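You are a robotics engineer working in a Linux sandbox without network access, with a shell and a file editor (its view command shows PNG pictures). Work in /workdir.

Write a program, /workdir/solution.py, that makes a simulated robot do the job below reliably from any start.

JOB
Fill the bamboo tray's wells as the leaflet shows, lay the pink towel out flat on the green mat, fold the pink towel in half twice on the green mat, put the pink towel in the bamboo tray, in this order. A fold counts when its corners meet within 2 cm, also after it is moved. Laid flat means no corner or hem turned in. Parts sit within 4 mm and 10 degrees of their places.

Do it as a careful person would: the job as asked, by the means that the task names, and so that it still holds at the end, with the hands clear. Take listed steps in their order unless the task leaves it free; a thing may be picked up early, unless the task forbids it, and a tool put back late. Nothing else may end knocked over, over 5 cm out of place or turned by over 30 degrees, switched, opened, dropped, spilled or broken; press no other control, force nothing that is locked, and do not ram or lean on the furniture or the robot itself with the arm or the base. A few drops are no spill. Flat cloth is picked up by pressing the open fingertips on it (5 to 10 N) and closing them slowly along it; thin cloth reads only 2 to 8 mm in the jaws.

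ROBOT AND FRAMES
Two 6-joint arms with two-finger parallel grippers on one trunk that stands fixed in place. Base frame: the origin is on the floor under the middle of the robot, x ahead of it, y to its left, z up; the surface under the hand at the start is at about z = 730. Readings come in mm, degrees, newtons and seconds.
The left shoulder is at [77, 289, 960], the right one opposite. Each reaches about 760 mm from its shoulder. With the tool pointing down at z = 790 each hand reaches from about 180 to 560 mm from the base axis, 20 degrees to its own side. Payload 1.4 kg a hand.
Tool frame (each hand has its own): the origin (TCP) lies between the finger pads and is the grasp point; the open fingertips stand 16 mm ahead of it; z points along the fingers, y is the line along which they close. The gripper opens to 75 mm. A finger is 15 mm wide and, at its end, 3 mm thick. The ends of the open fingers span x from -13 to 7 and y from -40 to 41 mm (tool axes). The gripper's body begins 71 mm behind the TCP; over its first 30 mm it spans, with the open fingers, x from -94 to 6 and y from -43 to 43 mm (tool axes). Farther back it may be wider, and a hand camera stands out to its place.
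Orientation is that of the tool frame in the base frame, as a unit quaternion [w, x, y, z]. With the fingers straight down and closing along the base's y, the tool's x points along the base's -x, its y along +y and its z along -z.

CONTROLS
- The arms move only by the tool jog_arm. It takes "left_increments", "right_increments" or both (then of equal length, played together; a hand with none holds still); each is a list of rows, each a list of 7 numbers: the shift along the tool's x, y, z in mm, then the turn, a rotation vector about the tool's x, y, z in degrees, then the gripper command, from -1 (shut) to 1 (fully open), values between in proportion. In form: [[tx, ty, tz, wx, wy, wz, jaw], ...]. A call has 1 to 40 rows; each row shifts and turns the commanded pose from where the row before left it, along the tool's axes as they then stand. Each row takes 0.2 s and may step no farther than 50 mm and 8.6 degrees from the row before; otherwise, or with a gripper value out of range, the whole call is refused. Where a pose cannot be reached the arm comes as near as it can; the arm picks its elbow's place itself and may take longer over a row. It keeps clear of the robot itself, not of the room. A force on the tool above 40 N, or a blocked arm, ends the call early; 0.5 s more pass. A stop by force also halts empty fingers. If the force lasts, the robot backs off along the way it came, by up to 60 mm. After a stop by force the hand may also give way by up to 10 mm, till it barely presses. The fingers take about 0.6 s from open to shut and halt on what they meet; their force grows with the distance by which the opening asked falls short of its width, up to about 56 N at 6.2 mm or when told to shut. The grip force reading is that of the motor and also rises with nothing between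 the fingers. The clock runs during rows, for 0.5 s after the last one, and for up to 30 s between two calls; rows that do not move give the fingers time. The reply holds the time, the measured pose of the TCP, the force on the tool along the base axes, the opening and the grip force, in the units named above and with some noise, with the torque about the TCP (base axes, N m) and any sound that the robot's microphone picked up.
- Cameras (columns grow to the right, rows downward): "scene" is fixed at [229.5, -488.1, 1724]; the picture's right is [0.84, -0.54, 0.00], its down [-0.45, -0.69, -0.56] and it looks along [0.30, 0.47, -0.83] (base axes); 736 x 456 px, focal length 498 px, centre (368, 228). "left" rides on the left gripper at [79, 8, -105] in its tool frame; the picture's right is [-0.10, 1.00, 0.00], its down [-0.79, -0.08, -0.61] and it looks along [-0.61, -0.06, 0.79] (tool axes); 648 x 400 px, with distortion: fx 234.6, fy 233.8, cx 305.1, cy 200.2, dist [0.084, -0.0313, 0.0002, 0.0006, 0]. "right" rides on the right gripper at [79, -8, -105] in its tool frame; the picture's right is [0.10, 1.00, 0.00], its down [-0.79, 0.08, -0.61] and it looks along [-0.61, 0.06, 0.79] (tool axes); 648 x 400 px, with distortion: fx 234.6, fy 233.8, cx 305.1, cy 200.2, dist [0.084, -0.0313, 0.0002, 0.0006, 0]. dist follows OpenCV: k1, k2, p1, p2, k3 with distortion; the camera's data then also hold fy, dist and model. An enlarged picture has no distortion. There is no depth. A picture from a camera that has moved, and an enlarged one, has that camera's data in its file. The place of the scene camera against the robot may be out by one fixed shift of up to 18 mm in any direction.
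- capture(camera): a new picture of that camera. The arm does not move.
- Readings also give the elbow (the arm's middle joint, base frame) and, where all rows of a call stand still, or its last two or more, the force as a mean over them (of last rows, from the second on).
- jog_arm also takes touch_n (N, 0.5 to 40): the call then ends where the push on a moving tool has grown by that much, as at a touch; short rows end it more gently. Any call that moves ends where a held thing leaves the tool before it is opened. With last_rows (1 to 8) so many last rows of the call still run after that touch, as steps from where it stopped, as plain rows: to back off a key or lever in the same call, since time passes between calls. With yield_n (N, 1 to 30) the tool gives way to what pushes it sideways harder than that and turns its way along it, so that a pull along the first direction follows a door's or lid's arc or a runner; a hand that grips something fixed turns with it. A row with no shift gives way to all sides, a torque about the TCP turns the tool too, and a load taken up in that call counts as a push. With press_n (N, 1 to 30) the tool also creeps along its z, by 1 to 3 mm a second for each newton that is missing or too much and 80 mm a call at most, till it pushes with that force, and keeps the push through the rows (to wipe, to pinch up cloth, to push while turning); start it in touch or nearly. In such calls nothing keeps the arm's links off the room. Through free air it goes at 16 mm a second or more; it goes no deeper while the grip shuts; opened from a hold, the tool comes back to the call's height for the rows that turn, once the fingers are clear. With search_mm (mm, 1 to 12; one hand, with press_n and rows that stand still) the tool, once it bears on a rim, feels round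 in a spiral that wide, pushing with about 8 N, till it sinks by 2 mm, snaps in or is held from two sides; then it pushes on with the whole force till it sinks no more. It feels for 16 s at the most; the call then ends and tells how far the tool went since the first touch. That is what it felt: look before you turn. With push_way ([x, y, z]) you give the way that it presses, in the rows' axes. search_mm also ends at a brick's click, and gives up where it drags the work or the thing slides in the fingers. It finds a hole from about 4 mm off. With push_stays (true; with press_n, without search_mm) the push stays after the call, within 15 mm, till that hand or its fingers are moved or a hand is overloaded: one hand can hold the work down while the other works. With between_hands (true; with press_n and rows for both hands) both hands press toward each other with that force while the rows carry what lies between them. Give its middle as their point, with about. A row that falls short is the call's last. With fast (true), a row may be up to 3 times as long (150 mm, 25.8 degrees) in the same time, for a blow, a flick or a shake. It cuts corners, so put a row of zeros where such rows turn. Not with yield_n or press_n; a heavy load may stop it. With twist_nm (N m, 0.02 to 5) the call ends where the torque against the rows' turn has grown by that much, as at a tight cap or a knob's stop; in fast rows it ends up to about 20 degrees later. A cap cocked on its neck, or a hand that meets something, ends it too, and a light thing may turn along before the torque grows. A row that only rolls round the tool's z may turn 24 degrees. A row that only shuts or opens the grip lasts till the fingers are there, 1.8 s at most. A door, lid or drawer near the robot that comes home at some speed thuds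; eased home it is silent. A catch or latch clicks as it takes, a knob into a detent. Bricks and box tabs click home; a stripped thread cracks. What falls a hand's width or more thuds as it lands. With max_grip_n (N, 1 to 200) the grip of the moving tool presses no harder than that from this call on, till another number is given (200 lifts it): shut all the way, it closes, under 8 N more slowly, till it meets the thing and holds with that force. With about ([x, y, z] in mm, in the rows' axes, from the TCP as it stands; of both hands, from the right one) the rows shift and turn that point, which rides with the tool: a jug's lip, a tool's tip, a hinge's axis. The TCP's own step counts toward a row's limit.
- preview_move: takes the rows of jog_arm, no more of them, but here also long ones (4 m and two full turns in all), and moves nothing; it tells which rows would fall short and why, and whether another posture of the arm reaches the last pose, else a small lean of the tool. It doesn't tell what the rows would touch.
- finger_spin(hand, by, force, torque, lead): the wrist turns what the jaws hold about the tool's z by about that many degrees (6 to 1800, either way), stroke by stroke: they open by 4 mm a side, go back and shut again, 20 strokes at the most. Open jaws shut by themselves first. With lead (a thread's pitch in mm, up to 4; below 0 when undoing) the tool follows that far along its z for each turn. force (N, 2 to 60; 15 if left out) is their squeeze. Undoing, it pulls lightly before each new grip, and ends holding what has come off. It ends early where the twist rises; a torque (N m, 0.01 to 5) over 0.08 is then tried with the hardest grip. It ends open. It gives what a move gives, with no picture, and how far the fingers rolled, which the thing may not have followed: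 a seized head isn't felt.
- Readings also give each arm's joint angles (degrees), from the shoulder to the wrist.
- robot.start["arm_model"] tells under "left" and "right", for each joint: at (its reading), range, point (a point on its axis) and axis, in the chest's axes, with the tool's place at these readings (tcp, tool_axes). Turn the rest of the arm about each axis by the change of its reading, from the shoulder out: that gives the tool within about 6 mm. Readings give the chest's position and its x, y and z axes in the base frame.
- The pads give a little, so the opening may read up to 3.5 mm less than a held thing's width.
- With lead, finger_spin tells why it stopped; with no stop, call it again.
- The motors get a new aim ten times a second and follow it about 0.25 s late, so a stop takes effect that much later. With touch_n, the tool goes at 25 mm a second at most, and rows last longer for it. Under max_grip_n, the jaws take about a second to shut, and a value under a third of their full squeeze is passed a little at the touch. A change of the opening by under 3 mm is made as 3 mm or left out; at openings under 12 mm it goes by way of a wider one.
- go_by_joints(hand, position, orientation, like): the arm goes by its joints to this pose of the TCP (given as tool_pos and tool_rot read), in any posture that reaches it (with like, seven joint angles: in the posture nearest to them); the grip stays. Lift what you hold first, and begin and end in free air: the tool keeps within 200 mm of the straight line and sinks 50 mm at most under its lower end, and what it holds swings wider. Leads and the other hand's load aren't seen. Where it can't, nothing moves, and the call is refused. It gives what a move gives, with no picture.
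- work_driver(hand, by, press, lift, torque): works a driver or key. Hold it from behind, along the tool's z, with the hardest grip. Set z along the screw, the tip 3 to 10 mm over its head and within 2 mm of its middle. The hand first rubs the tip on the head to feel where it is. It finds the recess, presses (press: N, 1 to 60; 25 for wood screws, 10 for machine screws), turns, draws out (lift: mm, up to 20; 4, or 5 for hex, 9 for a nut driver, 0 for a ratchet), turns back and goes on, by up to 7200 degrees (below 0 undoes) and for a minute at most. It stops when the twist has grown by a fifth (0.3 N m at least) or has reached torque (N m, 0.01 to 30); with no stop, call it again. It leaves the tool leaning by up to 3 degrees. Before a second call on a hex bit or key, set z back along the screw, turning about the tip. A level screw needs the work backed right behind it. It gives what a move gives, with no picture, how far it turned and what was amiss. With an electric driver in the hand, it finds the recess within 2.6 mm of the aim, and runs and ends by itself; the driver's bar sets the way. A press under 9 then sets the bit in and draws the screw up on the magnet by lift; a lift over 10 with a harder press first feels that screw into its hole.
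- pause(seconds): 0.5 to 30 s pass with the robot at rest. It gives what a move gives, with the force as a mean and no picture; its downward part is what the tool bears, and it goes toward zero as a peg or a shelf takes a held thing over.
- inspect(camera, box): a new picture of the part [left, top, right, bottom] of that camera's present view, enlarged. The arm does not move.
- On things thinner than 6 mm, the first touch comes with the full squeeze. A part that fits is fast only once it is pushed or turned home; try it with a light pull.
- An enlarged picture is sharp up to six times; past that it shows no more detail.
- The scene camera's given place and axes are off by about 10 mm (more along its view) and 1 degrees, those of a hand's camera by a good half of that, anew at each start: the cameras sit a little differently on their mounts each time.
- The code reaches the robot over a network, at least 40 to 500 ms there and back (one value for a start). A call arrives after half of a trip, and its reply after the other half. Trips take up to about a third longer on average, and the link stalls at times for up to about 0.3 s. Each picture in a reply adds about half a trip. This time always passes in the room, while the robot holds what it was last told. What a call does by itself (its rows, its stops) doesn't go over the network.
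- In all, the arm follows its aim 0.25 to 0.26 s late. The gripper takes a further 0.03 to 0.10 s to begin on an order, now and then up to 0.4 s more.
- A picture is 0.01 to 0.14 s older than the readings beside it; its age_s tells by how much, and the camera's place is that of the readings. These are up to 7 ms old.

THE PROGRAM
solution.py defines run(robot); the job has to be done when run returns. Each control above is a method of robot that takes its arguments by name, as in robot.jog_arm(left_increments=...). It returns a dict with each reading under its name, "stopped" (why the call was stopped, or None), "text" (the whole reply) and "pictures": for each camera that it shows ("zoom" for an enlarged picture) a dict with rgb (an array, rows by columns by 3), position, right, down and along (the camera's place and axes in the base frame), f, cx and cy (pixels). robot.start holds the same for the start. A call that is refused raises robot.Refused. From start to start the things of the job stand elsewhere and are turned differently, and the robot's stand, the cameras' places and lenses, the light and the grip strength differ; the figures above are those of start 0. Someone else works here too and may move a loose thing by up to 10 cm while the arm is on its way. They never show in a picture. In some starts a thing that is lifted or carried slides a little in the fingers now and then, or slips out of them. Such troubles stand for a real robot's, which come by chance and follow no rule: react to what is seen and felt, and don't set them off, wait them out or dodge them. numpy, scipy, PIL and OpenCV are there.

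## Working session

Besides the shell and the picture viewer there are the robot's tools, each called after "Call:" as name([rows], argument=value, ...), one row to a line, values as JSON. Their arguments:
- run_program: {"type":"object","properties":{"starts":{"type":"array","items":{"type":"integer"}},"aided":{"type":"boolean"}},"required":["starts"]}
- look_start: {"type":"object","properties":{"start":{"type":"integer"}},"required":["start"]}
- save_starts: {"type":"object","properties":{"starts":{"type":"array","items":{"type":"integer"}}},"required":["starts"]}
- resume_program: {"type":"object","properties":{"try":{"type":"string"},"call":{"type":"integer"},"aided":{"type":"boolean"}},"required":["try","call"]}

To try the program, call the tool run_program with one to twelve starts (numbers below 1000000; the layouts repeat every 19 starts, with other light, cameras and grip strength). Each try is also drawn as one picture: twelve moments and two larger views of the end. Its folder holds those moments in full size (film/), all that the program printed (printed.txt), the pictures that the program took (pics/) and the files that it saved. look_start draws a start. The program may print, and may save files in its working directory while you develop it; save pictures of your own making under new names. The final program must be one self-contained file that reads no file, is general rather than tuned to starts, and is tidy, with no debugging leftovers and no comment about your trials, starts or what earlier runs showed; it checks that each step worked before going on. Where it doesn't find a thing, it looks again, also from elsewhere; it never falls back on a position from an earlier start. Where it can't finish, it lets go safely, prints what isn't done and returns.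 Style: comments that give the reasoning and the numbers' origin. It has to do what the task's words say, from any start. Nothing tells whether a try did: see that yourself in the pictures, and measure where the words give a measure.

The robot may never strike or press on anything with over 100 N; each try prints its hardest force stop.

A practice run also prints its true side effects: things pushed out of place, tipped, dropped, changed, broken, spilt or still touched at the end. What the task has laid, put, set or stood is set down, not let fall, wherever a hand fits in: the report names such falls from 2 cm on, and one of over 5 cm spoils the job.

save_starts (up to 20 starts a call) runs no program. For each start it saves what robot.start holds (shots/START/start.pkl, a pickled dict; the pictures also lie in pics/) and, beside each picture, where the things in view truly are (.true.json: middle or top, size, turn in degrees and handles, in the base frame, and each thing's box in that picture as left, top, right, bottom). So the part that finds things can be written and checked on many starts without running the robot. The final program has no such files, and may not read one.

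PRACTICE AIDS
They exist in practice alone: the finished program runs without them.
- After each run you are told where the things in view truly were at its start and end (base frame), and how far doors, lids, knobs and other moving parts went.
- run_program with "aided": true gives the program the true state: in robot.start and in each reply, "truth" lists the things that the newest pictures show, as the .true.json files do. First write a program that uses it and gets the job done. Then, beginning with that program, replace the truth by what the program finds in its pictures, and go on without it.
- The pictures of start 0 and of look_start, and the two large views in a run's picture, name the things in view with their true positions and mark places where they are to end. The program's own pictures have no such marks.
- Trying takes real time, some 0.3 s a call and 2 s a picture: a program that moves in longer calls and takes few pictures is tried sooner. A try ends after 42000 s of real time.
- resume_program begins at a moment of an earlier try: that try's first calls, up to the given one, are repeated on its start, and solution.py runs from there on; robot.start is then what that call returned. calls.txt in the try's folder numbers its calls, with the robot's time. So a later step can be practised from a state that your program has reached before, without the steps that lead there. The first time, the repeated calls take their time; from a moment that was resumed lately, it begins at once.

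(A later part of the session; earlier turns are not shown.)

```bash
cd /workdir; cat p6_cloth.py
```

```text
# ---------------------------------------------------------------------------------------------
# Handling cloth. Places here are those of the point between the fingertips.
# ---------------------------------------------------------------------------------------------

TIP = vec(-3, 0, TIP_AHEAD)  # the middle of the fingers' ends, in tool axes
LEANS = sorted(np.arange(-40, 76, 2.5), key=abs)
HOVER = 100.0  # over the mat, and so over the parts in their wells


def tip_pose(point, axes):
    return point - axes @ TIP, axes


def tip_of(rig, hand):
    place, axes = rig.pose(hand)
    return place + axes @ TIP


def within_reach(rig, hand, point, axes):
    """The pose with the fingertips at the point, leaned away from the shoulder or toward it, and
    if need be turned, no more than the arm needs."""
    tight = []
    for swing, angle in itertools.product((0, -15, 15, -30, 30), LEANS):
        pose = tip_pose(point, leaning(turn(Z * swing) @ axes, point - ARM_BASE[hand], angle))
        room = rig.room(hand, *pose)
        if room > 1:
            return pose
        if room > -3:  # the joints' limits and the margins allow for that much
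            tight.append((room - (abs(angle) + abs(swing)) / 25, pose))
    if not tight:
        note("unreachable", hand, point, bearing(-axes[:, 0]))  # DEV
        raise Trouble(f"the towel's way is out of the {hand} arm's reach")
    return max(tight, key=lambda option: option[0])[1]


def carry(rig, paths, speed, **options):
    """Leads fingertips through (point, axes) waypoints. Cloth does not mind how the hand leans,
    so the axes give way wherever the arm could not follow otherwise."""
    keys = {hand: [(tip_of(rig, hand), rig.pose(hand)[1]), *path] for hand, path in paths.items()}
    legs = np.max([[length(b[0] - a[0]) for a, b in zip(path, path[1:])]
                   for path in keys.values()], 0)
    poses = {hand: [within_reach(rig, hand, a + part * (b - a),
                                 a_axes @ turn(part * turn_vector(a_axes.T @ b_axes)))
                    for (a, a_axes), (b, b_axes), leg in zip(path, path[1:], legs)
                    for part in np.linspace(0, 1, 2 + int(leg / 50))[1:]]
             for hand, path in keys.items()}
    return rig.move(poses, speed, **options)


def holds_cloth(rig, *hands):
    """Empty jaws read 0 mm; a single hem in them reads 2 mm."""
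    return all(1 < rig.width[hand] < 20 for hand in hands)


def bring(rig, paths, speed, **options):
    """carry() for hands that hold the towel. True if they arrived and still hold it."""
    return carry(rig, paths, speed, **options) and holds_cloth(rig, *paths)


def raise_cloth(rig, hands, height):
    """Lifts what has just been pinched. Pressing leaves the command a degree or two off the hand,
    which would throw a long call off by a centimetre; this short one brings the two together."""
    return bring(rig, {hand: [(at_height(tip_of(rig, hand), MAT_Z + height), rig.pose(hand)[1])]
                       for hand in hands}, 70)


def let_go(rig, hands, opening=44):
    """Opens slowly and draws the fingers out along their length, so that the pinched ridge can
    unroll behind them; then rises clear."""
    rig.grip({hand: np.linspace(0, opening, 4)[1:].clip(min(rig.width[hand], opening)) for hand in hands})
    back = {hand: tip_of(rig, hand) - 45 * rig.pose(hand)[1][:, 2] + 15 * Z for hand in hands}
    carry(rig, {hand: [(back[hand], rig.pose(hand)[1])] for hand in hands}, 60)
    carry(rig, {hand: [(back[hand] + 75 * Z, rig.pose(hand)[1])] for hand in hands}, 150)


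def tray_gap(rig, points):
    """The least distance of the points from the tray, in plan."""
    return length(np.maximum(abs(from_base(rig.calibration.tray, points)[:, :2]) - TRAY_HALF, 0)).min()


def clear_of_rim(rig, point, axes, opening):
    """Whether fingers that close on the mat at this point stay 8 mm off the tray's rim and rack,
    be it outside or inside. Under the towel, the rim would be gripped along with it."""
    pose = tip_pose(at_height(point, MAT_Z + 3), axes)
    fingers = np.vstack([finger_points(pose, width) for width in (0, opening)])
    fingers = fingers[fingers[:, 2] < RACK_Z + 4]
    u, v, _ = from_base(rig.calibration.tray, fingers).T
    return tray_gap(rig, fingers) > 8 or max(abs(u).max() - TRAY_HALF[0], -v.min() - TRAY_HALF[1],
                                             v.max() - RACK_FROM_V) < -16


Pinch = collections.namedtuple("Pinch", "cost hand point axes")


def plan_pinch(rig, hand, point, heading, leeway=0, pitch=0, lean=0 * Z):
    """The tool axes nearest to this heading and pitch with which the hand can pinch at the point;
    the cost is how many degrees off they are, and infinite if there are none. Both fingertips
    must bear, so the hand is only rolled by what `lean` (degrees along a way) asks for."""
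    options = [(abs(swing) * 0.6 + abs(tilt - pitch), swing, tilt)
               for swing in range(-leeway, leeway + 1, 10) for tilt in range(-30, 41, 5)]
    for cost, swing, tilt in sorted(options):
        axes = leaning(attitude(heading + swing, tilt), lean, length(lean))
        if (all(rig.room(hand, *tip_pose(at_height(point, MAT_Z + up), axes)) > 1 for up in (3, HOVER))
                and clear_of_rim(rig, point, axes, 54)):
            return Pinch(cost, hand, at_height(point, MAT_Z), axes)
    return Pinch(math.inf, hand, point, None)


def pinch(rig, cloth, plan, opening, force, radius, aim=lambda picture, point: (point, 0)):
    """Looks from close by whether the towel still lies as it did within `radius` of the planned
    point, presses the open fingertips on it and closes them slowly along it. `aim` may take a
    better point, and a turn of the hand, from that picture. True if the jaws then hold cloth."""
    _, hand, point, axes = plan
    rig.travel({hand: tip_pose(point + HOVER * Z, axes)}, {hand: FULL_OPENING}, rest=2)
    picture = rig.look(hand)
    shift = cloth.shift_seen(picture, point, radius)
    if shift is None:
        return False
    point, swing = aim(picture, point + shift)
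    if rig.room(hand, *tip_pose(point + 5 * Z, turn(Z * swing) @ axes)) > -1:
        axes = turn(Z * swing) @ axes
    if not clear_of_rim(rig, point, axes, opening):
        note("RIM")  # DEV
        return False
    # A finger's end reaches 10 mm to either side of its middle, so pitch makes one edge lower.
    above = tip_pose(point + (18 + 10 * abs(axes[2, 0]) + opening / 2 * abs(axes[2, 1])) * Z, axes)
    rig.move({hand: [above]}, 120, {hand: opening})
    rig.settle({hand: above}, within=1.5, tries=2)
    dev_pinch(rig, hand, "above", point)  # DEV
    for _ in range(4):  # friction can slow the creep, so it goes on till the hand sinks no more
        before = tip_of(rig, hand)[2]
        press_down(rig, hand, force, [opening] * 8)
        if tip_of(rig, hand)[2] > before - 1.5 or tip_of(rig, hand)[2] < MAT_Z + 2:
            break
    dev_pinch(rig, hand, "pressed", point)  # DEV
    # The ridge collapsing between the fingers can pass for a thing lost, which ends the call.
    openings = np.linspace(opening, 0, 9)[1:]
    while len(openings) and not press_down(rig, hand, force, openings):
        openings = openings[1:][openings[1:] < rig.width[hand] - 2]
    dev_pinch(rig, hand, "shut", point)  # DEV
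    return holds_cloth(rig, hand)


def release(rig):
    """Ends a move that has not gone as planned: whatever is still held is lowered to the mat, and
    the hands let go and rise clear."""
    holding = [hand for hand in HANDS if holds_cloth(rig, hand)]
    if any(tip_of(rig, hand)[2] > MAT_Z + 45 for hand in holding):
        carry(rig, {hand: [(at_height(tip_of(rig, hand), MAT_Z + 40),
                            attitude(bearing(-rig.pose(hand)[1][:, 0])))] for hand in holding}, 100)
    low = [hand for hand in HANDS if rig.width[hand] < 20 or tip_of(rig, hand)[2] < MAT_Z + 80]
    if low:
        let_go(rig, low)


# ---------------------------------------------------------------------------------------------
# Laying the towel out. The work frame has its origin under the middle of the flat towel's near
# hem, and the mat's axes.
# ---------------------------------------------------------------------------------------------

def footprint(work):
    return to_base(work, [(u, v, MAT_Z) for u in np.linspace(0, TOWEL_SHORT, 7)
                          for v in np.linspace(-TOWEL_LONG / 2, TOWEL_LONG / 2, 7)])


def work_frame(rig):
    """The near hem lies 25 mm inside the mat, and no nearer than x = 258, where a hand's camera
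    would meet the robot's beam. With the middle at y = 145 the left hand reaches the towel's right
    end to fold it and the right hand its middle to take it away; the tray may force it leftward."""
    mat = rig.calibration.mat
    u, v, _ = from_base(mat, (258, 145, 0))
    for v in np.arange(min(v, MAT_HALF[1] - 235), MAT_HALF[1] - 225, 5):
        work = to_base(mat, (max(u, 25 - MAT_HALF[0]), v, 0)) + mat[2] * Z
        if tray_gap(rig, footprint(work)) > 45:
            break
    return work


def plan_tip(rig, hand, tip, outward):
    """A heap's tip is pinched across its bisector, with the hand facing `outward` or the heap; in
    the latter case it is pitched forward, to keep the fingers' sloping backs off the heap."""
    return plan_pinch(rig, hand, tip.point + 22 * tip.inward,
                      bearing(tip.inward) + 180 * outward, 80, 0 if outward else 20)


def pinch_tip(rig, cloth, tip, plan, openings):
    """A tip that slips from between the fingers is tried again with a wider bite, farther in."""
    return any(pinch(rig, cloth, plan._replace(point=plan.point + max(0, opening / 2 - 20) * tip.inward),
                     opening, 8, 60) for opening in openings)


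def plan_hem_end(rig, hand, cloth, tip, way, outward, insets):
    """The end of a hem that runs that way from the tip is pinched with the jaws closing along the
    hem; squeezed on the bias, the weave would shear instead of rising. Gives the pinch and which of
    the `insets` from the corner it has: the first, unless the tray or the leaflet is in the way."""
    way = max([unit(way), *tip.sides], key=lambda side: side @ unit(way) + 0.06 * (side @ unit(way) < 0.9999))
    inside, options = np.cross(way, Z) * SIDE[hand] * (1 if outward else -1), []
    for inset in insets:
        near = cloth.outline[length(cloth.outline - tip.point) < inset + 43] - tip.point
        a = (near @ way).min() + inset
        b = min((near @ inside)[abs(near @ way - a) < 15], default=0)
        # Pitched forward, a fingertip bears on its rear edge, 10 mm behind its middle.
        plan = plan_pinch(rig, hand, tip.point + a * way + (b + (8 if outward else 18)) * inside,
                          bearing(inside) + 180 * outward, 30, 15)
        options.append((plan._replace(cost=plan.cost + inset - insets[0]), inset))
    return min(options, key=lambda option: option[0].cost)


def tow_goal(rig, hand, start, work, side, inset=40):
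    """Where a corner is towed to: along the near hem's place to the left (side 1) or the right,
    by 340 mm if the mat, the tray and the arm's reach allow."""
    goals = to_base(work, [(max(inset, 293 - work[0]), side * v, MAT_Z) for v in range(100, 340, 10)])
    for goal, farther in zip(goals, goals[1:]):
        if (length(goal - start) > 340 or tray_gap(rig, [farther]) < 70
                or abs(from_base(rig.calibration.mat, farther)[1]) > MAT_HALF[1] - 30
                or length((farther - ARM_BASE[hand])[:2]) > 500):
            break
    return goal


def tow(rig, hand, goal, work):
    """Draws a held corner low over the mat and leaves it at the goal. That pulls the heap out and
    straightens the hem from this corner to the next."""
    start, side = tip_of(rig, hand), np.sign(from_base(work, goal)[1])
    axes = attitude(work[2] - side * (90 if side == SIDE[hand] else 35), 15)
    # Bowing toward the robot, the way draws the heap's far end into reach.
    bend = vec(goal[0], (start[1] + goal[1]) / 2, MAT_Z + 70)
    if bring(rig, {hand: [(bend, axes), (goal + 45 * Z - 25 * side * Y, axes), (goal + 12 * Z, axes)]},
             130, rest=1):
        let_go(rig, [hand], 36)


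def hang_and_lay(rig, drop, tail, goal, heading):
    """The left hand lifts the towel till it hangs free, `drop` mm long, over `tail`, and lays it
    down from there to the goal. Its end grazes the mat at first, and so trails instead of curling
    under."""
    def way(*stages):
        return [(tail + part * (goal - tail) + z * Z, attitude(heading)) for part, z in stages]

    halfway = (at_height((tip_of(rig, "left") + tail) / 2, MAT_Z + drop / 2 + 50),
               attitude((bearing(-rig.pose("left")[1][:, 0]) + heading) / 2))
    if (raise_cloth(rig, ["left"], 60)
            and bring(rig, {"left": [halfway, *way((0, drop + 40))]}, 150, rest=4)
            and dev_span(rig, "hung")  # DEV
            and bring(rig, {"left": way((0, drop + 5), (0.27, 0.85 * drop), (0.66, 0.41 * drop), (0.9, 50), (1, 15))},
                      130, rest=1)):
        let_go(rig, ["left"], 36)


def spread(rig, work, outward, insets):
    """Lifts the towel by the held ends of a long hem and lays it down with the same face up,
    dragging it a little so that it comes to lie smooth. The hem that is held ends as the far one
    if the hands face `outward`."""
    def way(*stages):
        # The hem is taut at this span: besides the inset, each pair of jaws takes up 8 mm of it.
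        return {hand: [(to_base(work, (min(TOWEL_SHORT + 25, limit) - u if outward else u,
                                       SIDE[hand] * (TOWEL_LONG / 2 - 8 - inset), MAT_Z + z)),
                        attitude(work[2], 15, SIDE[hand] * roll)) for u, z, roll in stages]
                for hand, inset in zip(HANDS, insets)}

    # The hanging hem is to touch down 50 mm beyond its place, but 20 mm short of the leaflet.
    limit = TOWEL_SHORT + 50
    if rig.leaflet is not None:
        foot = from_base(work, to_base(rig.leaflet, [(0, v, 0) for v in np.linspace(-1, 1, 29) * LEAFLET_HALF]))
        limit = min([limit] + [u - 20 for u, v, _ in foot if abs(v) < TOWEL_LONG / 2 + 10])
    far = TOWEL_SHORT + 50 if outward else max(TOWEL_SHORT, limit)
    note("SPREAD", outward, limit, insets)  # DEV
    if (raise_cloth(rig, HANDS, 50)
            and bring(rig, way((170, TOWEL_SHORT + 35, 0), (far, TOWEL_SHORT + 20, 0)), 130, rest=2)
            and dev_span(rig, "hang")  # DEV
            and bring(rig, way((far - 5, 262, 0), (far - 70, 232, 0), (105, 115, 0), (45, 42, 12), (15, 16, 18)),
                      130, rest=1)):
        return let_go(rig, HANDS, 40)
    # If one corner has slipped out, the other is brought to the middle, away from the tray.
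    for hand in HANDS:
        if holds_cloth(rig, hand) and not holds_cloth(rig, other(hand)):
            note("SLIPPED", other(hand))  # DEV
            rig.travel({other(hand): rest_pose(other(hand))})
            carry(rig, {hand: [(to_base(work, (130, 0, MAT_Z + 300)), attitude(work[2]))]}, 130)
< truncated lines 282-403 >
...rig.calibration.mat, point, side * sheet.across, 8) for side in (1, -1)]
        note("HEM", [end and (end[0] - point) @ sheet.across for end in ends])  # DEV
        whole = all(ends) and abs(length(ends[0][0] - ends[1][0]) - TOWEL_SHORT) < 16
        return (ends[0][0] + ends[1][0]) / 2 if whole else point, 0

    plans = [plan_pinch(rig, hand, end - 14 * SIDE[hand] * sheet.along, bearing(-SIDE[hand] * sheet.along) + SKEW)
             for hand, end in zip(HANDS, sheet.corners.mean(1)[::-1])]
    if max(plan.cost for plan in plans) == math.inf:
        return False
    rig.travel({"right": rest_pose("right")})
    if all(pinch(rig, cloth, plan, 50, 8, 260, middle) for plan in plans):
        span = length((tip_of(rig, "left") - tip_of(rig, "right"))[:2])

        def way(*stages):
            return {hand: [(to_base(work, (u, SIDE[hand] * span / 2, MAT_Z + z)),
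                            leaning(attitude(work[2] - 90 * SIDE[hand]), -toward(work[2]), lean))
                           for u, z, lean in stages] for hand in HANDS}

        # The hems graze the mat at first, so that they trail instead of curling under. The top
        # layer is on the inside of the bend at the jaws and gains 9 mm there; leaning lessens that.
        if (raise_cloth(rig, HANDS, 40) and raise_cloth(rig, HANDS, 160)
                and bring(rig, way((-30, 155, 0)), 110, rest=3)
                and dev_hang(rig)  # DEV
                and bring(rig, way((-15, 136, 0), (60, 105, 5), (105, 62, 18), (132, 37, 28), (150, 17, 32)), 110, rest=1)):
            dev_f1(rig, "down")  # DEV
            let_go(rig, HANDS, 40)
    return True


# The pinch for the second fold: its distance from the strip's end and from its open side, and the
# opening. The outer fingertip just bears on the hems. Ten millimetres farther in, the flap beyond
# the jaws would be too heavy to unroll when it is let go.
FLAP_INSET, FLAP_SIDE, FLAP_OPENING = 30, 60, 54


def fold_across(rig, cloth, strip):
    """The second fold. The left hand pinches a ridge across both layers at the strip's right end
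    and turns that end over onto the left one. False if it cannot reach."""
    def inside(corner, hem, inset):
        return corner + FLAP_SIDE * hem + inset * np.cross(Z, hem)

    def aim(picture, point):
        corner, hem = corner_seen(picture, mat, strip.corners[0, 0] + point - plan.point, -strip.along, hems[0])
        note("AIM", (inside(corner, hem, FLAP_INSET) - point) @ np.stack([strip.along, strip.across]).T, wrap(bearing(hem) - bearing(hems[0])))  # DEV
        return inside(corner, hem, FLAP_INSET), wrap(bearing(hem) - bearing(hems[0]))

    # The strip is a little bowed, so each end is reckoned from its own hem.
    mat, hems = rig.calibration.mat, unit(strip.corners[:, 1] - strip.corners[:, 0])
    plan = plan_pinch(rig, "left", inside(strip.corners[0, 0], hems[0], FLAP_INSET), bearing(hems[0]))
    if plan.cost == math.inf:
        return False
    rig.travel({"right": rest_pose("right")})
    if not pinch(rig, cloth, plan, FLAP_OPENING, 10, 200, aim):
        return True
    start, axes = at_height(tip_of(rig, "left"), MAT_Z), rig.pose("left")[1]

    def way(corner, hem, *stages):
        """Let go, the ridge and the flap beyond it unroll by their length less what has slipped
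        under the fingertips, and 5 mm away from the open side. The farther the hand leans over, the
        less the two layers part in doing so; 55 degrees is all that the gripper's body allows."""
        goal = inside(corner, hem, 11.5 - FLAP_INSET - FLAP_OPENING / 2) - 4 * hem
        return [(start + part * (goal - start) + z * Z, leaning(attitude(bearing(heading)), np.cross(heading, Z), lean))
                for part, z, lean in stages for heading in [(1 - part) * -axes[:, 0] + part * hem]]

    # The pinch drags the strip by 10 to 16 mm, so its left end is measured again on the way, while
    # the crease still rolls. Once the flap lies on the strip, a pull on it moves the whole packet.
    expected = strip.corners[1, 0] + start - plan.point - 15 * strip.along
    over = way(expected, hems[1], (0.2, 88, 16), (0.45, 110, 38), (0.72, 86, 55))
    back = [(start + 12 * strip.along + 35 * Z, axes), (start - 5 * strip.along + 15 * Z, axes)]
    # Two layers read 6 mm or more in the jaws, and one 4 mm; then the end is put back.
    if bring(rig, {"left": back[:1]}, 70) and rig.width["left"] > 5:
        if not bring(rig, {"left": over}, 100, rest=2):
            return True
        corner, hem = corner_seen(rig.look("left"), mat, expected, strip.along, hems[1])
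        dev_end(rig, strip, expected, corner, wrap(bearing(hem) - bearing(hems[1])))  # DEV
        # So it is if the strip has come farther than that. The ridge then runs right across it, and in
        # unrolling would part the flap's corners by over 2 cm.
        if rig.width["left"] > 5 and (strip.corners[1, 0] - corner) @ strip.along < 17.5:
            down = way(corner, hem, (0.9, 52, 55), (0.99, 36, 55), (1, 23, 55))
            if bring(rig, {"left": down[:2]}, 100, rest=1) and bring(rig, {"left": down[2:]}, 40, rest=1):
                note("W", rig.width["left"], tip_of(rig, "left") - down[2][0])  # DEV
                let_go(rig, ["left"])
                dev_look(rig, "unrolled", strip.along)  # DEV
            return True
        back = over[-2::-1] + back
    note("BACK", rig.width["left"])  # DEV
    carry(rig, {"left": back}, 90)
    return True


def unfold(rig, cloth, packet, work):
    """Undoes both folds as far as one hand can. It takes the top layer alone by its hem, lifts it
    till the towel hangs, and lays it down leftward. That leaves a long hem on top, on the robot's
    side. False if the hand cannot reach."""
    # Both fingertips bear on the top layer even if it is 2 cm short.
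    plan = plan_pinch(rig, "left", packet.corners[1, 0] + 70 * packet.across - 40 * packet.along,
                      bearing(packet.across), 20)
    if plan.cost == math.inf:
        return False
    rig.travel({"right": rest_pose("right")})
    for opening in (30, 35, 28, 42):
        if pinch(rig, cloth, plan, opening, 7, 200) and rig.width["left"] < 5.5:
            break
        release(rig)
    else:
        return False

    def way(*stages):
        return {"left": [(to_base(work, (90, v, MAT_Z + z)), attitude(work[2])) for v, z in stages]}

    # The towel hangs 370 mm from the jaws; its hem grazes the mat at first, and so trails.
    note("UNDO w", rig.width["left"], "")  # DEV
    if (raise_cloth(rig, ["left"], 35)
            and bring(rig, way((100, 130), (20, 200), (-70, 290), (-190, 400)), 130, rest=3)
            and bring(rig, way((-190, 370), (-90, 315), (50, 150), (140, 50), (175, 17)), 130, rest=1)):
        let_go(rig, ["left"])
    return True


# The packet is pinched this far off its middle, toward the side with the four corners; any farther
# from the jaws, the lowest of them would droop and be turned under when it is laid down.
OFF_MIDDLE = 16


def plan_packet(rig, hems, along):
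    """The packet is taken by its four hems, which keeps its corners together; by its crease it
    would fan open. One fingertip bears on top of it and the other, by a lean of 12 degrees, on the
    mat 5 mm before the hems. Gives the pinch, and the headings of the packet, hems first, as it
    lies and as it is to lie in the tray; they count on from each other the way the wrist can turn."""
    point, tray, options = hems - 32 * along + OFF_MIDDLE * np.cross(Z, along), rig.calibration.tray, []
    for side, end in itertools.product((90, -90), (90, -90)):
        plans, headings = [], []
        for at, angle in ((point, bearing(along)), (to_base(tray, (0, -26, 0)), tray[2] + end)):
            plans.append(plan_pinch(rig, "right", at, angle + side, lean=-12 * toward(angle)))
            radial = bearing(at - ARM_BASE["right"])
            headings.append(radial + wrap(angle + side - radial) - side)
        # The crease, which is let down first, had better hang at the end away from the parts.
        options.append((plans[0].cost + min(plans[1].cost, 60) / 2 + 20 * (end < 0), plans[0], side, *headings))
    return min(options, key=lambda option: option[0])[1:]


def slide_packet(rig, packet, work):
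    """The left hand presses its open fingertips on the packet and slides it within the right hand's
    reach, turning it till its hems face that arm. Cloth clings to cloth more than to the mat, so the
    layers move as one, except that the top one gives way toward the crease. So the packet never
    goes crease first: it goes sideways from the table's edge, turns, and only then goes right."""
    turned = wrap(-135 - bearing(packet.along))
    for y in range(130, 300, 15):
        way = vec(work[0] + 150, y, MAT_Z) - packet.middle
        stages = [(packet.middle + way * (ramp(part, 0, 0.4), ramp(part, 0.4, 1), 0), part * turned)
                  for part in np.linspace(0, 1, 6)]
        if tray_gap(rig, np.vstack([circle(place, 130, 16)[:, 0] for place, _ in stages])) > 5:
            break

    def poses(heading, z):
        return [tip_pose(place + z * Z, attitude(heading + angle)) for place, angle in stages]

    heading = max(range(-180, 180, 15), key=lambda h: min(rig.room("left", *pose) for pose in poses(h, 15)))
    rig.travel({"left": poses(heading, HOVER)[0], "right": rest_pose("right")}, {"left": FULL_OPENING})
    rig.move({"left": poses(heading, 4 * LAYER + 10)[:1]}, 120)
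    press_down(rig, "left", 3, [FULL_OPENING] * 8)
    note("SLIDE", stages[-1], heading, tip_of(rig, "left"))  # DEV
    rig.move({"left": poses(heading, tip_of(rig, "left")[2] - MAT_Z)[1:]}, 130, press_n=3)
    note("SLID", tip_of(rig, "left"), rig.reply["left_ft_force"])  # DEV
    rig.shift({"left": 90 * Z}, 120)
    return stages[-1][0], turn(Z * turned) @ packet.along


def carry_packet(rig, cloth, packet, plan, side, first, last):
    """Lifts the packet till it hangs clear of the parts, and lays it into the tray crease first."""
    def stage(crease, heading, ahead, z):
        return (at_height(crease + ahead * toward(heading) + OFF_MIDDLE * toward(heading + 90), MAT_Z + z),
                leaning(attitude(heading + side), -toward(heading), 12))

    # Four layers in a ridge read 11 to 13 mm; with less, the lowest has been left behind.
    rig.travel({"left": rest_pose("left")})
    dev_quad("before", packet.along)  # DEV
    if not (pinch(rig, cloth, plan, 74, 8, 200) and rig.width["right"] > 9 and raise_cloth(rig, ["right"], 35)):
        return packet.middle, packet.along
    # The middle of the tray's floor is at v = -26. The fingertips end 155 mm from the crease.
    goal = to_base(rig.calibration.tray, (0, -26, MAT_Z))
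    start, end = packet.corners[0].mean(0), goal - 106 * toward(last)
    way = [stage(start, first, 140, 90), stage(start, first, 90, 155), stage(start, first, 50, 215)]
    way += [stage(start + part * (end - start), first + part * (last - first), 50 * (1 - part), 240)
            for part in (0.2, 0.4, 0.6, 0.8, 1)]
    if (bring(rig, {"right": way}, 130, rest=3)
            and bring(rig, {"right": [stage(end, last, ahead, z) for ahead, z in
                                      ((10, 175), (40, 140), (85, 105), (133, 60), (155, 27))]}, 100, rest=1)):
        note("W", rig.width["right"])  # DEV
        let_go(rig, ["right"], 54)
        dev_look(rig, "free", toward(last), "right")  # DEV
    return goal, toward(last)


def in_tray(rig, cloth):
    u, v, _ = from_base(rig.calibration.tray, cloth.outline).T
    note("INTRAY", u.min(), u.max(), v.min(), v.max())  # DEV
    return max(abs(u).max() - TRAY_HALF[0], -v.min() - TRAY_HALF[1], v.max() - RACK_FROM_V - 10) < 20


def put_away(rig, cloth, packet, work):
    """Takes the packet into the tray, or else within reach of the hand that can. Gives where its
    middle is then, and the way from its crease to its hems."""
    plan, *headings = plan_packet(rig, packet.corners[1].mean(0), packet.along)
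    note("PUT", plan.cost, *headings)  # DEV
    if plan.cost > 20:
        return slide_packet(rig, packet, work)
    return carry_packet(rig, cloth, packet, plan, *headings)


MOST_MOVES = 60
MOST_MOVES = 26  # DEV


def fold_towel(rig, expected):
    """Lays the towel out, folds it twice and puts it in the tray; gives how far apart its corners
    are there. It is looked at after every move, and its outline tells whether to go on, to try that
    move again, or to undo the folds and begin anew."""
    # Bounds of the long and the short sides and of a corner's gap after each step. A fold that is
    # 2 cm off makes the outline 1 cm larger. The loose ones tell a poor fold from a heap.
    shapes = (((390, 430), (258, 290), 13), ((385, 430), (122, 158), 18), ((185, 240), (122, 175), 30))
    loose_packet = (160, 270), (100, 200), 50
    done, folds, way = 0, 0, Y  # steps that have worked; folds made, well or poorly
    spreader = Spreader(rig)
    for hand in HANDS:  # told only to shut, the jaws often halt on the ridge with a fifth of that
        rig.grip({hand: FULL_OPENING}, max_grip_n=50)
    for moves_left in range(MOST_MOVES, 0, -1):
        cloth = see_towel(rig, expected, 2**folds)
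        sheet, work = Sheet(cloth, way), work_frame(rig)
        dev_sheet(rig, done, cloth, sheet)  # DEV
        if done == 3:
            view_tray(rig)
            if in_tray(rig, cloth):
                return corners_apart(rig, sheet, TRAY_FLOOR_Z)
        # Moving it may part the corners by a little more. Starting anew takes up to ten moves.
        if (done < 3 and sheet.measures(*shapes[done])
                and dev_accept(rig, done, sheet, moves_left)  # DEV
                and (done < 2 or moves_left < 10 or corners_apart(rig, sheet, MAT_Z) < 17.5)):
            done, spreader = done + 1, Spreader(rig)
        elif done and not sheet.measures(*shapes[done - 1]):
            done = 0
        expected, way = footprint(work), Y
        try:
            if done == 3:
                middle, way = put_away(rig, cloth, sheet, work)
                expected = circle(middle, 130, 12)[:, 0]
            elif done == 2 and fold_across(rig, cloth, sheet):
                folds, expected = 2, circle(sheet.middle + 100 * sheet.along, 130, 12)[:, 0]
            elif done == 1 and fold_along(rig, cloth, sheet, work):
                folds, expected = 1, expected[:28] + 25 * toward(work[2])
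            elif folds and sheet.measures(*loose_packet) and unfold(rig, cloth, sheet, work):
                done, folds, expected = 0, 1, expected[:28]
            else:
                spreader.move(cloth, work)
                done = folds = 0
        except Trouble as trouble:
            print(f"A move was broken off ({trouble}); the next look shows what has come of it.")
            note("TROUBLE", trouble)  # DEV
        release(rig)
    raise Trouble("the towel does not come to lie as it should")
```

```bash
cd /workdir; sed -n 280,406p p6_cloth.py
```

```text
            rig.travel({other(hand): rest_pose(other(hand))})
            carry(rig, {hand: [(to_base(work, (130, 0, MAT_Z + 300)), attitude(work[2]))]}, 130)


class Spreader:
    """Works toward a flat towel, a move at a time."""

    def __init__(self, rig):
        self.rig = rig
        self.missed = []  # where pinches have come up empty
        self.best = 0.0  # the most of the towel's area that has lain open since it last hung
        self.idle = 0  # how many moves in a row have not added to that
        self.outward = None  # the side from which it was last spread

    def move(self, cloth, work):
        """Both hands spread the towel if they can take the ends of a long hem. If they cannot, or
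        if that leads nowhere, it is shaken out."""
        share = cloth.area / (TOWEL_LONG * TOWEL_SHORT)
        self.idle = 0 if share > self.best + 0.05 else self.idle + 1
        self.best = max(self.best, share)
        if self.idle >= (5 if share > 0.8 else 2) or not self._spread(cloth, work, share > 0.8):
            self.best, self.outward = 0.0, None
            (self._tow if share < 0.34 else self._shake)(cloth, work)

    def _doubt(self, *tips):
        return 25 * sum(length(tip.point - point) < 30 for tip in tips for point in self.missed)

    def _spread(self, cloth, work, nearly_flat):
        rig, hems, options = self.rig, long_hems(cloth), []
        for score, *tips in hems[:4]:
            way = tips[0].point - tips[1].point
            if score > max(-65, hems[0][0] - 70) and length(way) > 320 and abs(bearing(way) - 90) < 70:
                outward = np.cross(way, cloth.outline.mean(0) - tips[1].point)[2] > 0
                # An edge that has just been held in vain had a doubled corner in the jaws, unless it
                # is a crease. Some way from such a corner the layers have parted.
                again = outward == self.outward and not nearly_flat
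                plans, insets = zip(*[plan_hem_end(rig, hand, cloth, tip, -SIDE[hand] * way, outward,
                                                   (27, 50, 75, 100)[3 * (again and tip.square < 0.5):])
                                      for hand, tip in zip(HANDS, tips)])
                note("PAIR", score, *[tip.point for tip in tips], outward, [p.cost for p in plans], insets)  # DEV
                cost = sum(plan.cost for plan in plans)
                # Laid outward, the towel comes to lie flat twice as often. But where a side has
                # brought no gain, it may be a crease and not a hem.
                if cost < 140:
                    options.append((cost / 2 - score + self._doubt(*tips) - 20 * outward
                                    + 100 * (self.idle % 2 and outward == self.outward), tips, plans, outward, insets))
        if not options:
            return False
        _, tips, plans, outward, insets = min(options, key=lambda option: option[0])
        rig.travel({"right": rest_pose("right")})
        for tip, plan in zip(tips, plans):
            # The narrowest bite that holds is the likeliest to hold one layer only.
            if not any(pinch(rig, cloth, plan, opening, 8, 70) for opening in (34, 44, 54)):
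                self.missed.append(tip.point)
                return True
        self.outward, self.missed = outward, []
        spread(rig, work, outward, insets)
        return True

    def _shake(self, cloth, work):
        """Hung by any point, the towel falls open, and laid down it trails a true corner. Hung by
        that, it often shows a long hem. A corner is sharp and sticks far out."""
        rig, middle = self.rig, cloth.outline.mean(0)
        options = [(tip.blunt + self._doubt(tip) - 0.3 * length(tip.point - middle) - 0.1 * tip.point[1]
                    + plan.cost / 2, tip, plan, outward)
                   for tip in cloth.tips() for outward in (False, True)
                   for plan in [plan_tip(rig, "left", tip, outward)]]
        cost, tip, plan, outward = min(options, key=lambda option: option[0], default=[math.inf] * 4)
        if cost == math.inf:
            raise Trouble("the left hand can reach no corner of the towel")
        # From the mat's left end it is laid to the right, by its diagonal's length if that leaves
        # the corner well clear of the tray.
        left = min(330, MAT_HALF[1] - 30 - from_base(rig.calibration.mat, at_height(work, 0))[1])
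        goals = to_base(work, [(45, left - v, MAT_Z) for v in range(470, 300, -10)])
        goal = next((goal for goal in goals if tray_gap(rig, [goal]) > 90), goals[-1])
        tail = to_base(work, (130 + min(100, 2 * length(goal - goals[0])), left, MAT_Z))
        note("SHAKE", plan.point, outward, goal, tail)  # DEV
        rig.travel({"right": rest_pose("right")})
        if pinch_tip(rig, cloth, tip, plan, (32, 40, 56)):
            self.missed = []
            hang_and_lay(rig, 480, tail, goal, work[2])
        else:
            self.missed.append(tip.point)

    def _tow(self, cloth, work):
        """A heap is pulled out by a sharp tip on the robot's side, which need not cross the rest.
        The tip should go a long way, and straight away from the heap."""
        rig, middle, options = self.rig, cloth.outline.mean(0), []
        inset = np.clip(170 - from_base(work, middle)[0], 40, 120)
        for tip, (hand, side) in itertools.product(cloth.tips(), (("right", -1), ("left", -1), ("left", 1))):
            goal = tow_goal(rig, hand, tip.point, work, side, inset)
            cost = (3 * (tip.blunt + tip.angle) + 10 * (tip.point[0] + self._doubt(tip))
                    + max(0, 340 - length(goal - tip.point))**2 / 300 + 25 * (hand == "left") + 25 * (side > 0)
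                    - 70 * unit(goal - tip.point) @ unit(tip.point - middle))
            if not near_other(hand, tip.point):
                options += [(cost + plan.cost / 2, tip, plan, goal)
                            for plan in (plan_tip(rig, hand, tip, outward) for outward in (False, True))]
        cost, tip, plan, goal = min(options, key=lambda option: option[0], default=[math.inf] * 4)
        if cost == math.inf:
            raise Trouble("no hand can reach a corner of the towel")
        note("TOW", plan.hand, plan.point, goal, bearing(-plan.axes[:, 0]))  # DEV
        rig.travel({other(plan.hand): rest_pose(other(plan.hand))})
        if pinch_tip(rig, cloth, tip, plan, (40, 56)) and raise_cloth(rig, [plan.hand], 40):
            tow(rig, plan.hand, goal, work)
        else:
            self.missed.append(tip.point)


# ---------------------------------------------------------------------------------------------
# Folding it and putting it away
# ---------------------------------------------------------------------------------------------

# In the second fold the outer layer goes the longer way round, and ends 14 mm short of the inner
# one. So that the two pairs of corners share that, the first fold sets its top layer about 5 mm to
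# the left: the jaws close askew by this many degrees, and so join the halves that far apart.
SKEW = 6


def fold_along(rig, cloth, sheet, work):
    """The first fold. Each hand pinches the middle of a short hem; lifted, the halves hang side by
    side, and they are laid down away from the robot. False if the hands cannot reach the hems."""
    def middle(picture, point):
        """An error here counts twice in the fold, so the hem is measured again from close by."""
        ends = [hem_seen(picture, rig.calibration.mat, point, side * sheet.across, 8) for side in (1, -1)]
        note("HEM", [end and (end[0] - point) @ sheet.across for end in ends])  # DEV
        whole = all(ends) and abs(length(ends[0][0] - ends[1][0]) - TOWEL_SHORT) < 16
        return (ends[0][0] + ends[1][0]) / 2 if whole else point, 0
```

```bash
cd /workdir; cat p5_towel.py; cat p9_run.py p0_doc.py
```

```text
# ---------------------------------------------------------------------------------------------
# Seeing the towel
# ---------------------------------------------------------------------------------------------

TOWEL_LONG, TOWEL_SHORT = 418.0, 276.0  # measured on the towel lying flat
LAYER = 6.0  # what each layer adds to the folded towel's height

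Tip = collections.namedtuple("Tip", "index point inward angle blunt sides square")


def glares(rgb):
    return (rgb[..., 0] > 240) & (rgb[..., 2] >= rgb[..., 1])


def shows_towel(rgb):
    return (is_pink(rgb) > 0.3) | glares(rgb)


def sort_cloth(picture, points, mat):
    """Masks of the points that show the towel's pink, bare ground, glare on the mat (which only
    the towel is bright enough for), and anything at all."""
    view = picture.colours(points) * ~behind_beam(points, picture.place)[..., None]
    u, v, _ = from_base(mat, points).transpose(2, 0, 1)
    glare = glares(view) & (in_box(u, v, MAT_HALF[0] - 15, MAT_HALF[1] - 15) > 0)
    pale = ndimage.binary_erosion((is_pale(view) > 0.7) & (is_pink(view) < 0.1) & ~glare,
                                  iterations=2)  # blurred edges are pale too, but thin
    bare = (is_mat(view) > 0.6) | (is_wood(view) > 0.8) | pale
    return np.array([is_pink(view) > 0.3, bare, glare, view.max(-1) > 8])


def hem_seen(picture, mat, point, outward, spread):
    """Where a picture from close by shows the towel to end `outward` of a point on it, and which
    way is truly outward there. A line is fitted to its edge over `spread` mm to either side; where
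    that edge is hidden, the result is None."""
    sideways, aside, steps = np.cross(Z, outward), np.linspace(-spread, spread, 15), np.arange(0, 170, 0.5)
    points = at_height(point, MAT_Z + LAYER - 1) + aside[:, None, None] * sideways + steps[:, None] * outward
    pink, bare, glare, seen = sort_cloth(picture, points, mat)
    cloth, beyond = (ndimage.binary_opening(mask, np.ones((1, 5))) for mask in (pink | glare, bare))
    ends = (steps * (cloth & (beyond.cumsum(1) == 0))).max(1)
    # What follows the edge may be too shadowed to tell, but it must not be the hand itself.
    clear = (ends > 0) & (seen & (abs(steps - ends[:, None] - 6) < 3)).any(1)
    if clear.sum() < 8:
        return None
    slope, distance = stats.theilslopes(ends[clear], aside[clear], method="joint")[:2]
    return point + distance * outward, unit(outward - slope * sideways)


def corner_seen(picture, mat, corner, outward, hem):
    """Measures a corner that is known to about a centimetre. Its hem runs the way `hem` and faces
    `outward`. Gives the corner and that way anew, or as they were if an edge is hidden."""
    end = hem_seen(picture, mat, corner - 20 * outward + 45 * hem, outward, 32)
    side = hem_seen(picture, mat, corner - 20 * outward + 28 * hem, -hem, 8)
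    if end is None or side is None or end[1] @ outward < 0.95:
        return corner, hem
    hem = unit(hem - (hem @ end[1]) * end[1])
    return end[0] + (side[0] - end[0]) @ hem * hem, hem


def evenly(line, step):
    """A closed line, smoothed a little and with its points `step` apart."""
    line = ndimage.gaussian_filter1d(line, 1.0, axis=0, mode="wrap")
    line = np.vstack([line, line[:1]])
    along = np.r_[0, np.cumsum(length(np.diff(line, axis=0)))]
    return np.stack([np.interp(np.arange(0, along[-1], step), along, k) for k in line.T], 1)


class Cloth:
    """The towel's footprint at the height z: what some picture shows pink and none shows bare,
    so that several views carve away what a heap's height adds to each."""

    def __init__(self, pictures, mat, z):
        plan = Plan(mat[:2] - (350, 490), mat[:2] + (350, 490), 2)
        points = plan.points(z)
        pink, bare, glare, seen = np.any([sort_cloth(p, points, mat) for p in pictures], 0)
        labels, count = ndimage.label(ndimage.binary_opening((pink | glare) & ~bare, np.ones((3, 3))))
        self.area, self.z, self.mat = 0.0, z, mat.copy()
        if not count:
            return
        mask = labels == 1 + np.argmax(ndimage.sum(pink, labels, range(1, count + 1)))
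        mask = ndimage.binary_fill_holes(ndimage.binary_closing(mask, np.ones((3, 3))))
        contour = max(cv2.findContours(np.uint8(mask), cv2.RETR_EXTERNAL, cv2.CHAIN_APPROX_NONE)[0],
                      key=len)[:, 0]
        self.area = mask.sum() * plan.cell**2
        self.whole = (ndimage.binary_dilation(mask, iterations=3) & ~mask & ~seen).sum() < 12
        self.outline = evenly(points[contour[:, 1], contour[:, 0]], 2.0)

    def tips(self):
        """Where the outline comes to a point, judged over 30 mm to either side. `blunt` is the
        angle over 10 mm: about 110 degrees for a true corner, and more for a rounded fold."""
        line = self.outline
        before, after, *close = (unit(np.roll(line, k, 0) - line) for k in (15, -15, 5, -5))
        inward = unit(before + after)
        angle, blunt = (np.degrees(np.arccos(np.clip((a * b).sum(1), -1, 1)))
                        for a, b in ((before, after), close))
        blunt = ndimage.minimum_filter1d(blunt, 5, mode="wrap")
        winding = np.cross(line, np.roll(line, -1, 0))[:, 2].sum()
        angle[np.cross(after, before)[:, 2] * winding < 0] = 180  # a notch is no tip
        sharpest = (angle == ndimage.minimum_filter1d(angle, 21, mode="wrap")) & (angle < 140)
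        tips = []
        for k in np.flatnonzero(sharpest):
            # A corner that lies out has two straight hems, 80 mm long at least, at a right angle.
            hems = [line.take(k + way * np.arange(5, 41), 0, mode="wrap") for way in (-1, 1)]
            sides = [unit(hem[-1] - hem[0]) for hem in hems]
            bow = max(abs(np.cross(hem - hem[0], side)[:, 2]).max() for hem, side in zip(hems, sides))
            square = ramp(abs(sides[0] @ sides[1]), 0.4, 0.15) * ramp(bow, 8, 3)
            tips.append(Tip(k, line[k], inward[k], angle[k], blunt[k], sides, square))
        return tips

    def shift_seen(self, picture, point, radius, expected=0 * Z):
        """How far off a picture from close by shows the outline around a point to be, the nearest
        parts counting most; None if no shift within 25 mm of the expected one makes it fit."""
        plan, most = Plan(point[:2] - radius, point[:2] + radius + 0.5, 1), 25
        pink, bare, _, _ = sort_cloth(picture, plan.points(self.z), self.mat)
        votes = (1.0 * pink - bare) / (1 + (2.5 * length(plan.xy - point[:2]) / radius) ** 4)
        inside = np.full(np.array(votes.shape) + 2 * most, -1, np.float32)
        cv2.fillPoly(inside, [np.int32(((self.outline + expected)[:, :2] - plan.low + most)[:, ::-1].round())], 1)
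        misfit = (abs(votes).sum() - cv2.matchTemplate(inside, np.float32(votes), cv2.TM_CCORR)) / 2
        shifts = most - np.indices(misfit.shape).transpose(1, 2, 0)
        best = np.unravel_index(np.argmin(misfit + min(4, radius / 20) * length(shifts)), misfit.shape)
        note("shift", shifts[best], misfit[best] / radius, abs(votes).sum() / radius**2)  # DEV
        fits = misfit[best] < 14 * radius and abs(shifts[best]).max() < most
        return vec(*shifts[best], 0) + expected if fits else None


class Sheet:
    """The four sides that fit a Cloth's outline best; dragging bows a hem by a centimetre, so
    long sides are parabolas. `along` is the direction of the longer two that is nearest to a given
    way; `across` points to the right of it. corners[a][b] is at the end -along (a = 0) or +along
    (a = 1), and on the side -across or +across."""

    def __init__(self, cloth, way):
        _, (first, second), angle = cv2.minAreaRect(np.float32(cloth.outline[:, :2]))
        along = toward(angle + 90 * (second > first))
        along *= 1 if along @ way > 0 else -1
        axes = np.stack([along, np.cross(along, Z)])
        local = cloth.outline @ axes.T
        low, high = local.min(0), local.max(0)
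        local, half = (local - (low + high) / 2), (high - low) / 2
        nearest = np.argmin(half - abs(local), 1)
        sides, self.waviness = {}, 0.0
        for k, side in itertools.product((0, 1), (0, 1)):
            some = local[(nearest == k) & ((local[:, k] > 0) == side) & (abs(local[:, 1 - k]) < half[1 - k] - 20)]
            sides[k, side] = np.poly1d(np.polyfit(some[:, 1 - k], some[:, k], 1 + (half[1 - k] > 120))
                                       if len(some) > 10 else 0)
            self.waviness = max([self.waviness, *abs(sides[k, side](some[:, 1 - k]) - some[:, k])])
        self.corners = np.zeros((2, 2, 3))
        for a, b in itertools.product((0, 1), (0, 1)):
            meet = vec(0, 0)
            for k in (0, 1) * 3:
                meet[k] = np.clip(sides[k, (a, b)[k]](meet[1 - k]), -half[k] - 30, half[k] + 30)
            self.corners[a, b] = ((low + high) / 2 + meet) @ axes + MAT_Z * Z
        self.middle = self.corners.mean((0, 1))
        self.lengths = length(self.corners[1] - self.corners[0])
        self.widths = length(self.corners[:, 1] - self.corners[:, 0])
        self.along = unit((self.corners[1] - self.corners[0]).sum(0))
        self.across = np.cross(self.along, Z)
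        # A corner that is turned in leaves a gap between the outline and where its sides meet.
        self.gaps = length((cloth.outline[:, None, None] - self.corners)[..., :2]).min(0)

    def measures(self, lengths, widths, gap):
        """Whether both long and both short sides lie within these bounds and no corner is missing."""
        return (all(lengths[0] < side < lengths[1] for side in self.lengths)
                and all(widths[0] < side < widths[1] for side in self.widths)
                and max(self.gaps.max(), self.waviness) < gap)


def long_hems(cloth):
    """Pairs of tips, the left one first, by how likely they are the ends of a long hem: about as
    far apart as that hem is long, with the outline running straight from one to the other, and
    best of all square corners whose sides point at each other. A likely pair scores over -50."""
    def likelihood(pair):
        way = pair[0].point - pair[1].point
        first, last = sorted(tip.index for tip in pair)
        aside = np.roll(abs(np.cross(cloth.outline - pair[0].point, unit(way))[:, 2]), -first)
        bow = min(aside[:last - first].max(), aside[last - first:].max())
        score = -max(0.7 * (TOWEL_LONG - 10 - length(way)), 2.5 * (length(way) - TOWEL_LONG - 10), 0)
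        score -= 1.5 * max(bow - 20, 0)
        for tip in pair:
            aligned = max(abs(side @ unit(way)) for side in tip.sides)
            score += 40 * tip.square * ramp(aligned, 0.85, 0.97) - max(tip.angle - 100, 0) / 2
        return score

    pairs = itertools.combinations(sorted(cloth.tips(), key=lambda tip: -tip.point[1]), 2)
    return sorted(((likelihood(pair), *pair) for pair in pairs), key=lambda entry: -entry[0])


def see_towel(rig, expected, layers=1):
    """Looks at the towel where it is expected, from at least two sides and until all of its
    outline has been seen. If it is not there, the whole mat is searched."""
    mat, pictures = rig.calibration.mat, []
    thirds = [to_base(mat, [(u - 60, v + dv, MAT_Z) for u in (-200, 0, 150) for dv in (-150, 150)])
              for v in (250, -250, 0)]
    for _ in range(7):
        pictures.append(look_over(rig, expected, pictures))
        cloth = Cloth(pictures, rig.calibration.mat, MAT_Z + min(layers * LAYER - 1, 16))
        if cloth.area > 0.08 * TOWEL_LONG * TOWEL_SHORT:
            expected = cloth.outline[::15]
            if cloth.whole and len(pictures) >= 2 + (layers == 1 and cloth.area < 0.4 * TOWEL_LONG * TOWEL_SHORT):
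                keep("cloth", pictures[-1], outline=cloth.outline, tips=[tuple(t)[1:] for t in cloth.tips()], area=cloth.area)  # DEV
                return cloth
        elif thirds:
            expected = thirds.pop(0)
    raise Trouble("the towel cannot be seen whole")


def corners_apart(rig, packet, floor):
    """How far apart the four corners of the towel are that lies folded twice on this floor. From
    above, its top layer is a smooth face that no sharp edge crosses. That layer goes the longest way
    round the folds, so its corner is the innermost; the farthest one shows in the outline beyond it."""
    out, aside = np.mgrid[-50:22:0.25, -50:22:0.25]
    points = (at_height(packet.corners[1, 0], floor + 4 * LAYER)
              + out[..., None] * packet.along - aside[..., None] * packet.across)
    frame = points[::287, ::287].reshape(4, 3)
    whole = look_over(rig, frame, backs=range(0, 250, 25), heights=(260,))
    picture = rig.close_up(whole, frame, 3)
    _KEPT[-1].update(tag="gap", packet=packet.corners, along=packet.along, floor=floor)  # DEV
    # Glare leaves green unsaturated the longest. A shadow's edge is as steep blurred as it is
    # unblurred, and so drops out of the difference.
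    light = np.log(picture.colours(points)[..., 1] + 10)
    sharp = np.hypot(*(ndimage.gaussian_filter(light, np.roll((1.5, 6), k), np.roll((1, 0), k))
                       - ndimage.gaussian_filter(light, np.roll((4, 6), k), np.roll((1, 0), k))
                       for k in (0, 1)))
    top, low = (ndimage.binary_opening(shows_towel(cv2.GaussianBlur(picture.colours(level), (0, 0), 1.5)),
                                       iterations=3) for level in (points, points - 2 * LAYER * Z))
    if not top[:80, :80].any():
        return math.inf
    smooth = top & (sharp < 3.5 * np.median(sharp[top]))
    labels, _ = ndimage.label(ndimage.binary_erosion(smooth, iterations=2, border_value=1))
    face = labels == 1 + np.bincount(labels[:80, :80].ravel(), minlength=2)[1:].argmax()
    corner = np.unravel_index(np.argmax(np.where(face, out + aside, -np.inf)), face.shape)
    out, aside = out - out[corner], aside - aside[corner]
    note("GAP", (np.hypot(out, aside) * (low & (out >= 0) & (aside >= 0))).max() - 3.5)  # DEV
    # The blur ends the face 2.5 mm short of either hem.
    return (np.hypot(out, aside) * (low & (out >= 0) & (aside >= 0))).max() - 3.5


# ---------------------------------------------------------------------------------------------
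# The job
# ---------------------------------------------------------------------------------------------

def run(robot):
    rig = Rig(robot)
    rig = make_rig(robot)  # DEV
    left_to_do = "the wells are not all filled, and the towel is not folded and in the tray"
    try:
        pictures = survey(rig)
        heap = Cloth(pictures, rig.calibration.mat, MAT_Z + LAYER)
        fill_wells(rig)
        left_to_do = "the towel is not folded and in the tray"
        rig.standing = [(0, WELL_V, 100, 20)]
        apart = fold_towel(rig, heap.outline[::15] if heap.area
                           else circle(at_height(heap.mat, MAT_Z), 200, 12)[:, 0])
        print("The job is done." if apart <= 20 else
              f"Not done: the towel is in the tray, but its corners are {apart:.0f} mm apart.")
    except (Trouble, robot.Refused) as trouble:
        note(_tb.format_exc())  # DEV
        print(f"Not done: {left_to_do} ({trouble}).")
    try:
        release(rig)
        rig.travel({hand: rest_pose(hand) for hand in HANDS}, {hand: FULL_OPENING for hand in HANDS})
    except (Trouble, robot.Refused) as trouble:
        print(f"The hands could not be brought to rest ({trouble}).")
"""Fills the bamboo tray's wells, lays the pink towel out, folds it twice and puts it in the tray.

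The arms' readings are some degrees off, so the program first calibrates both arms and their
cameras on the outlines of the mat and the tray, and refines that with every later picture. Each
step is aimed from close by and looked at afterwards; one that did not work is tried again.
Lengths are in mm, angles in degrees, forces in newtons.
"""
```

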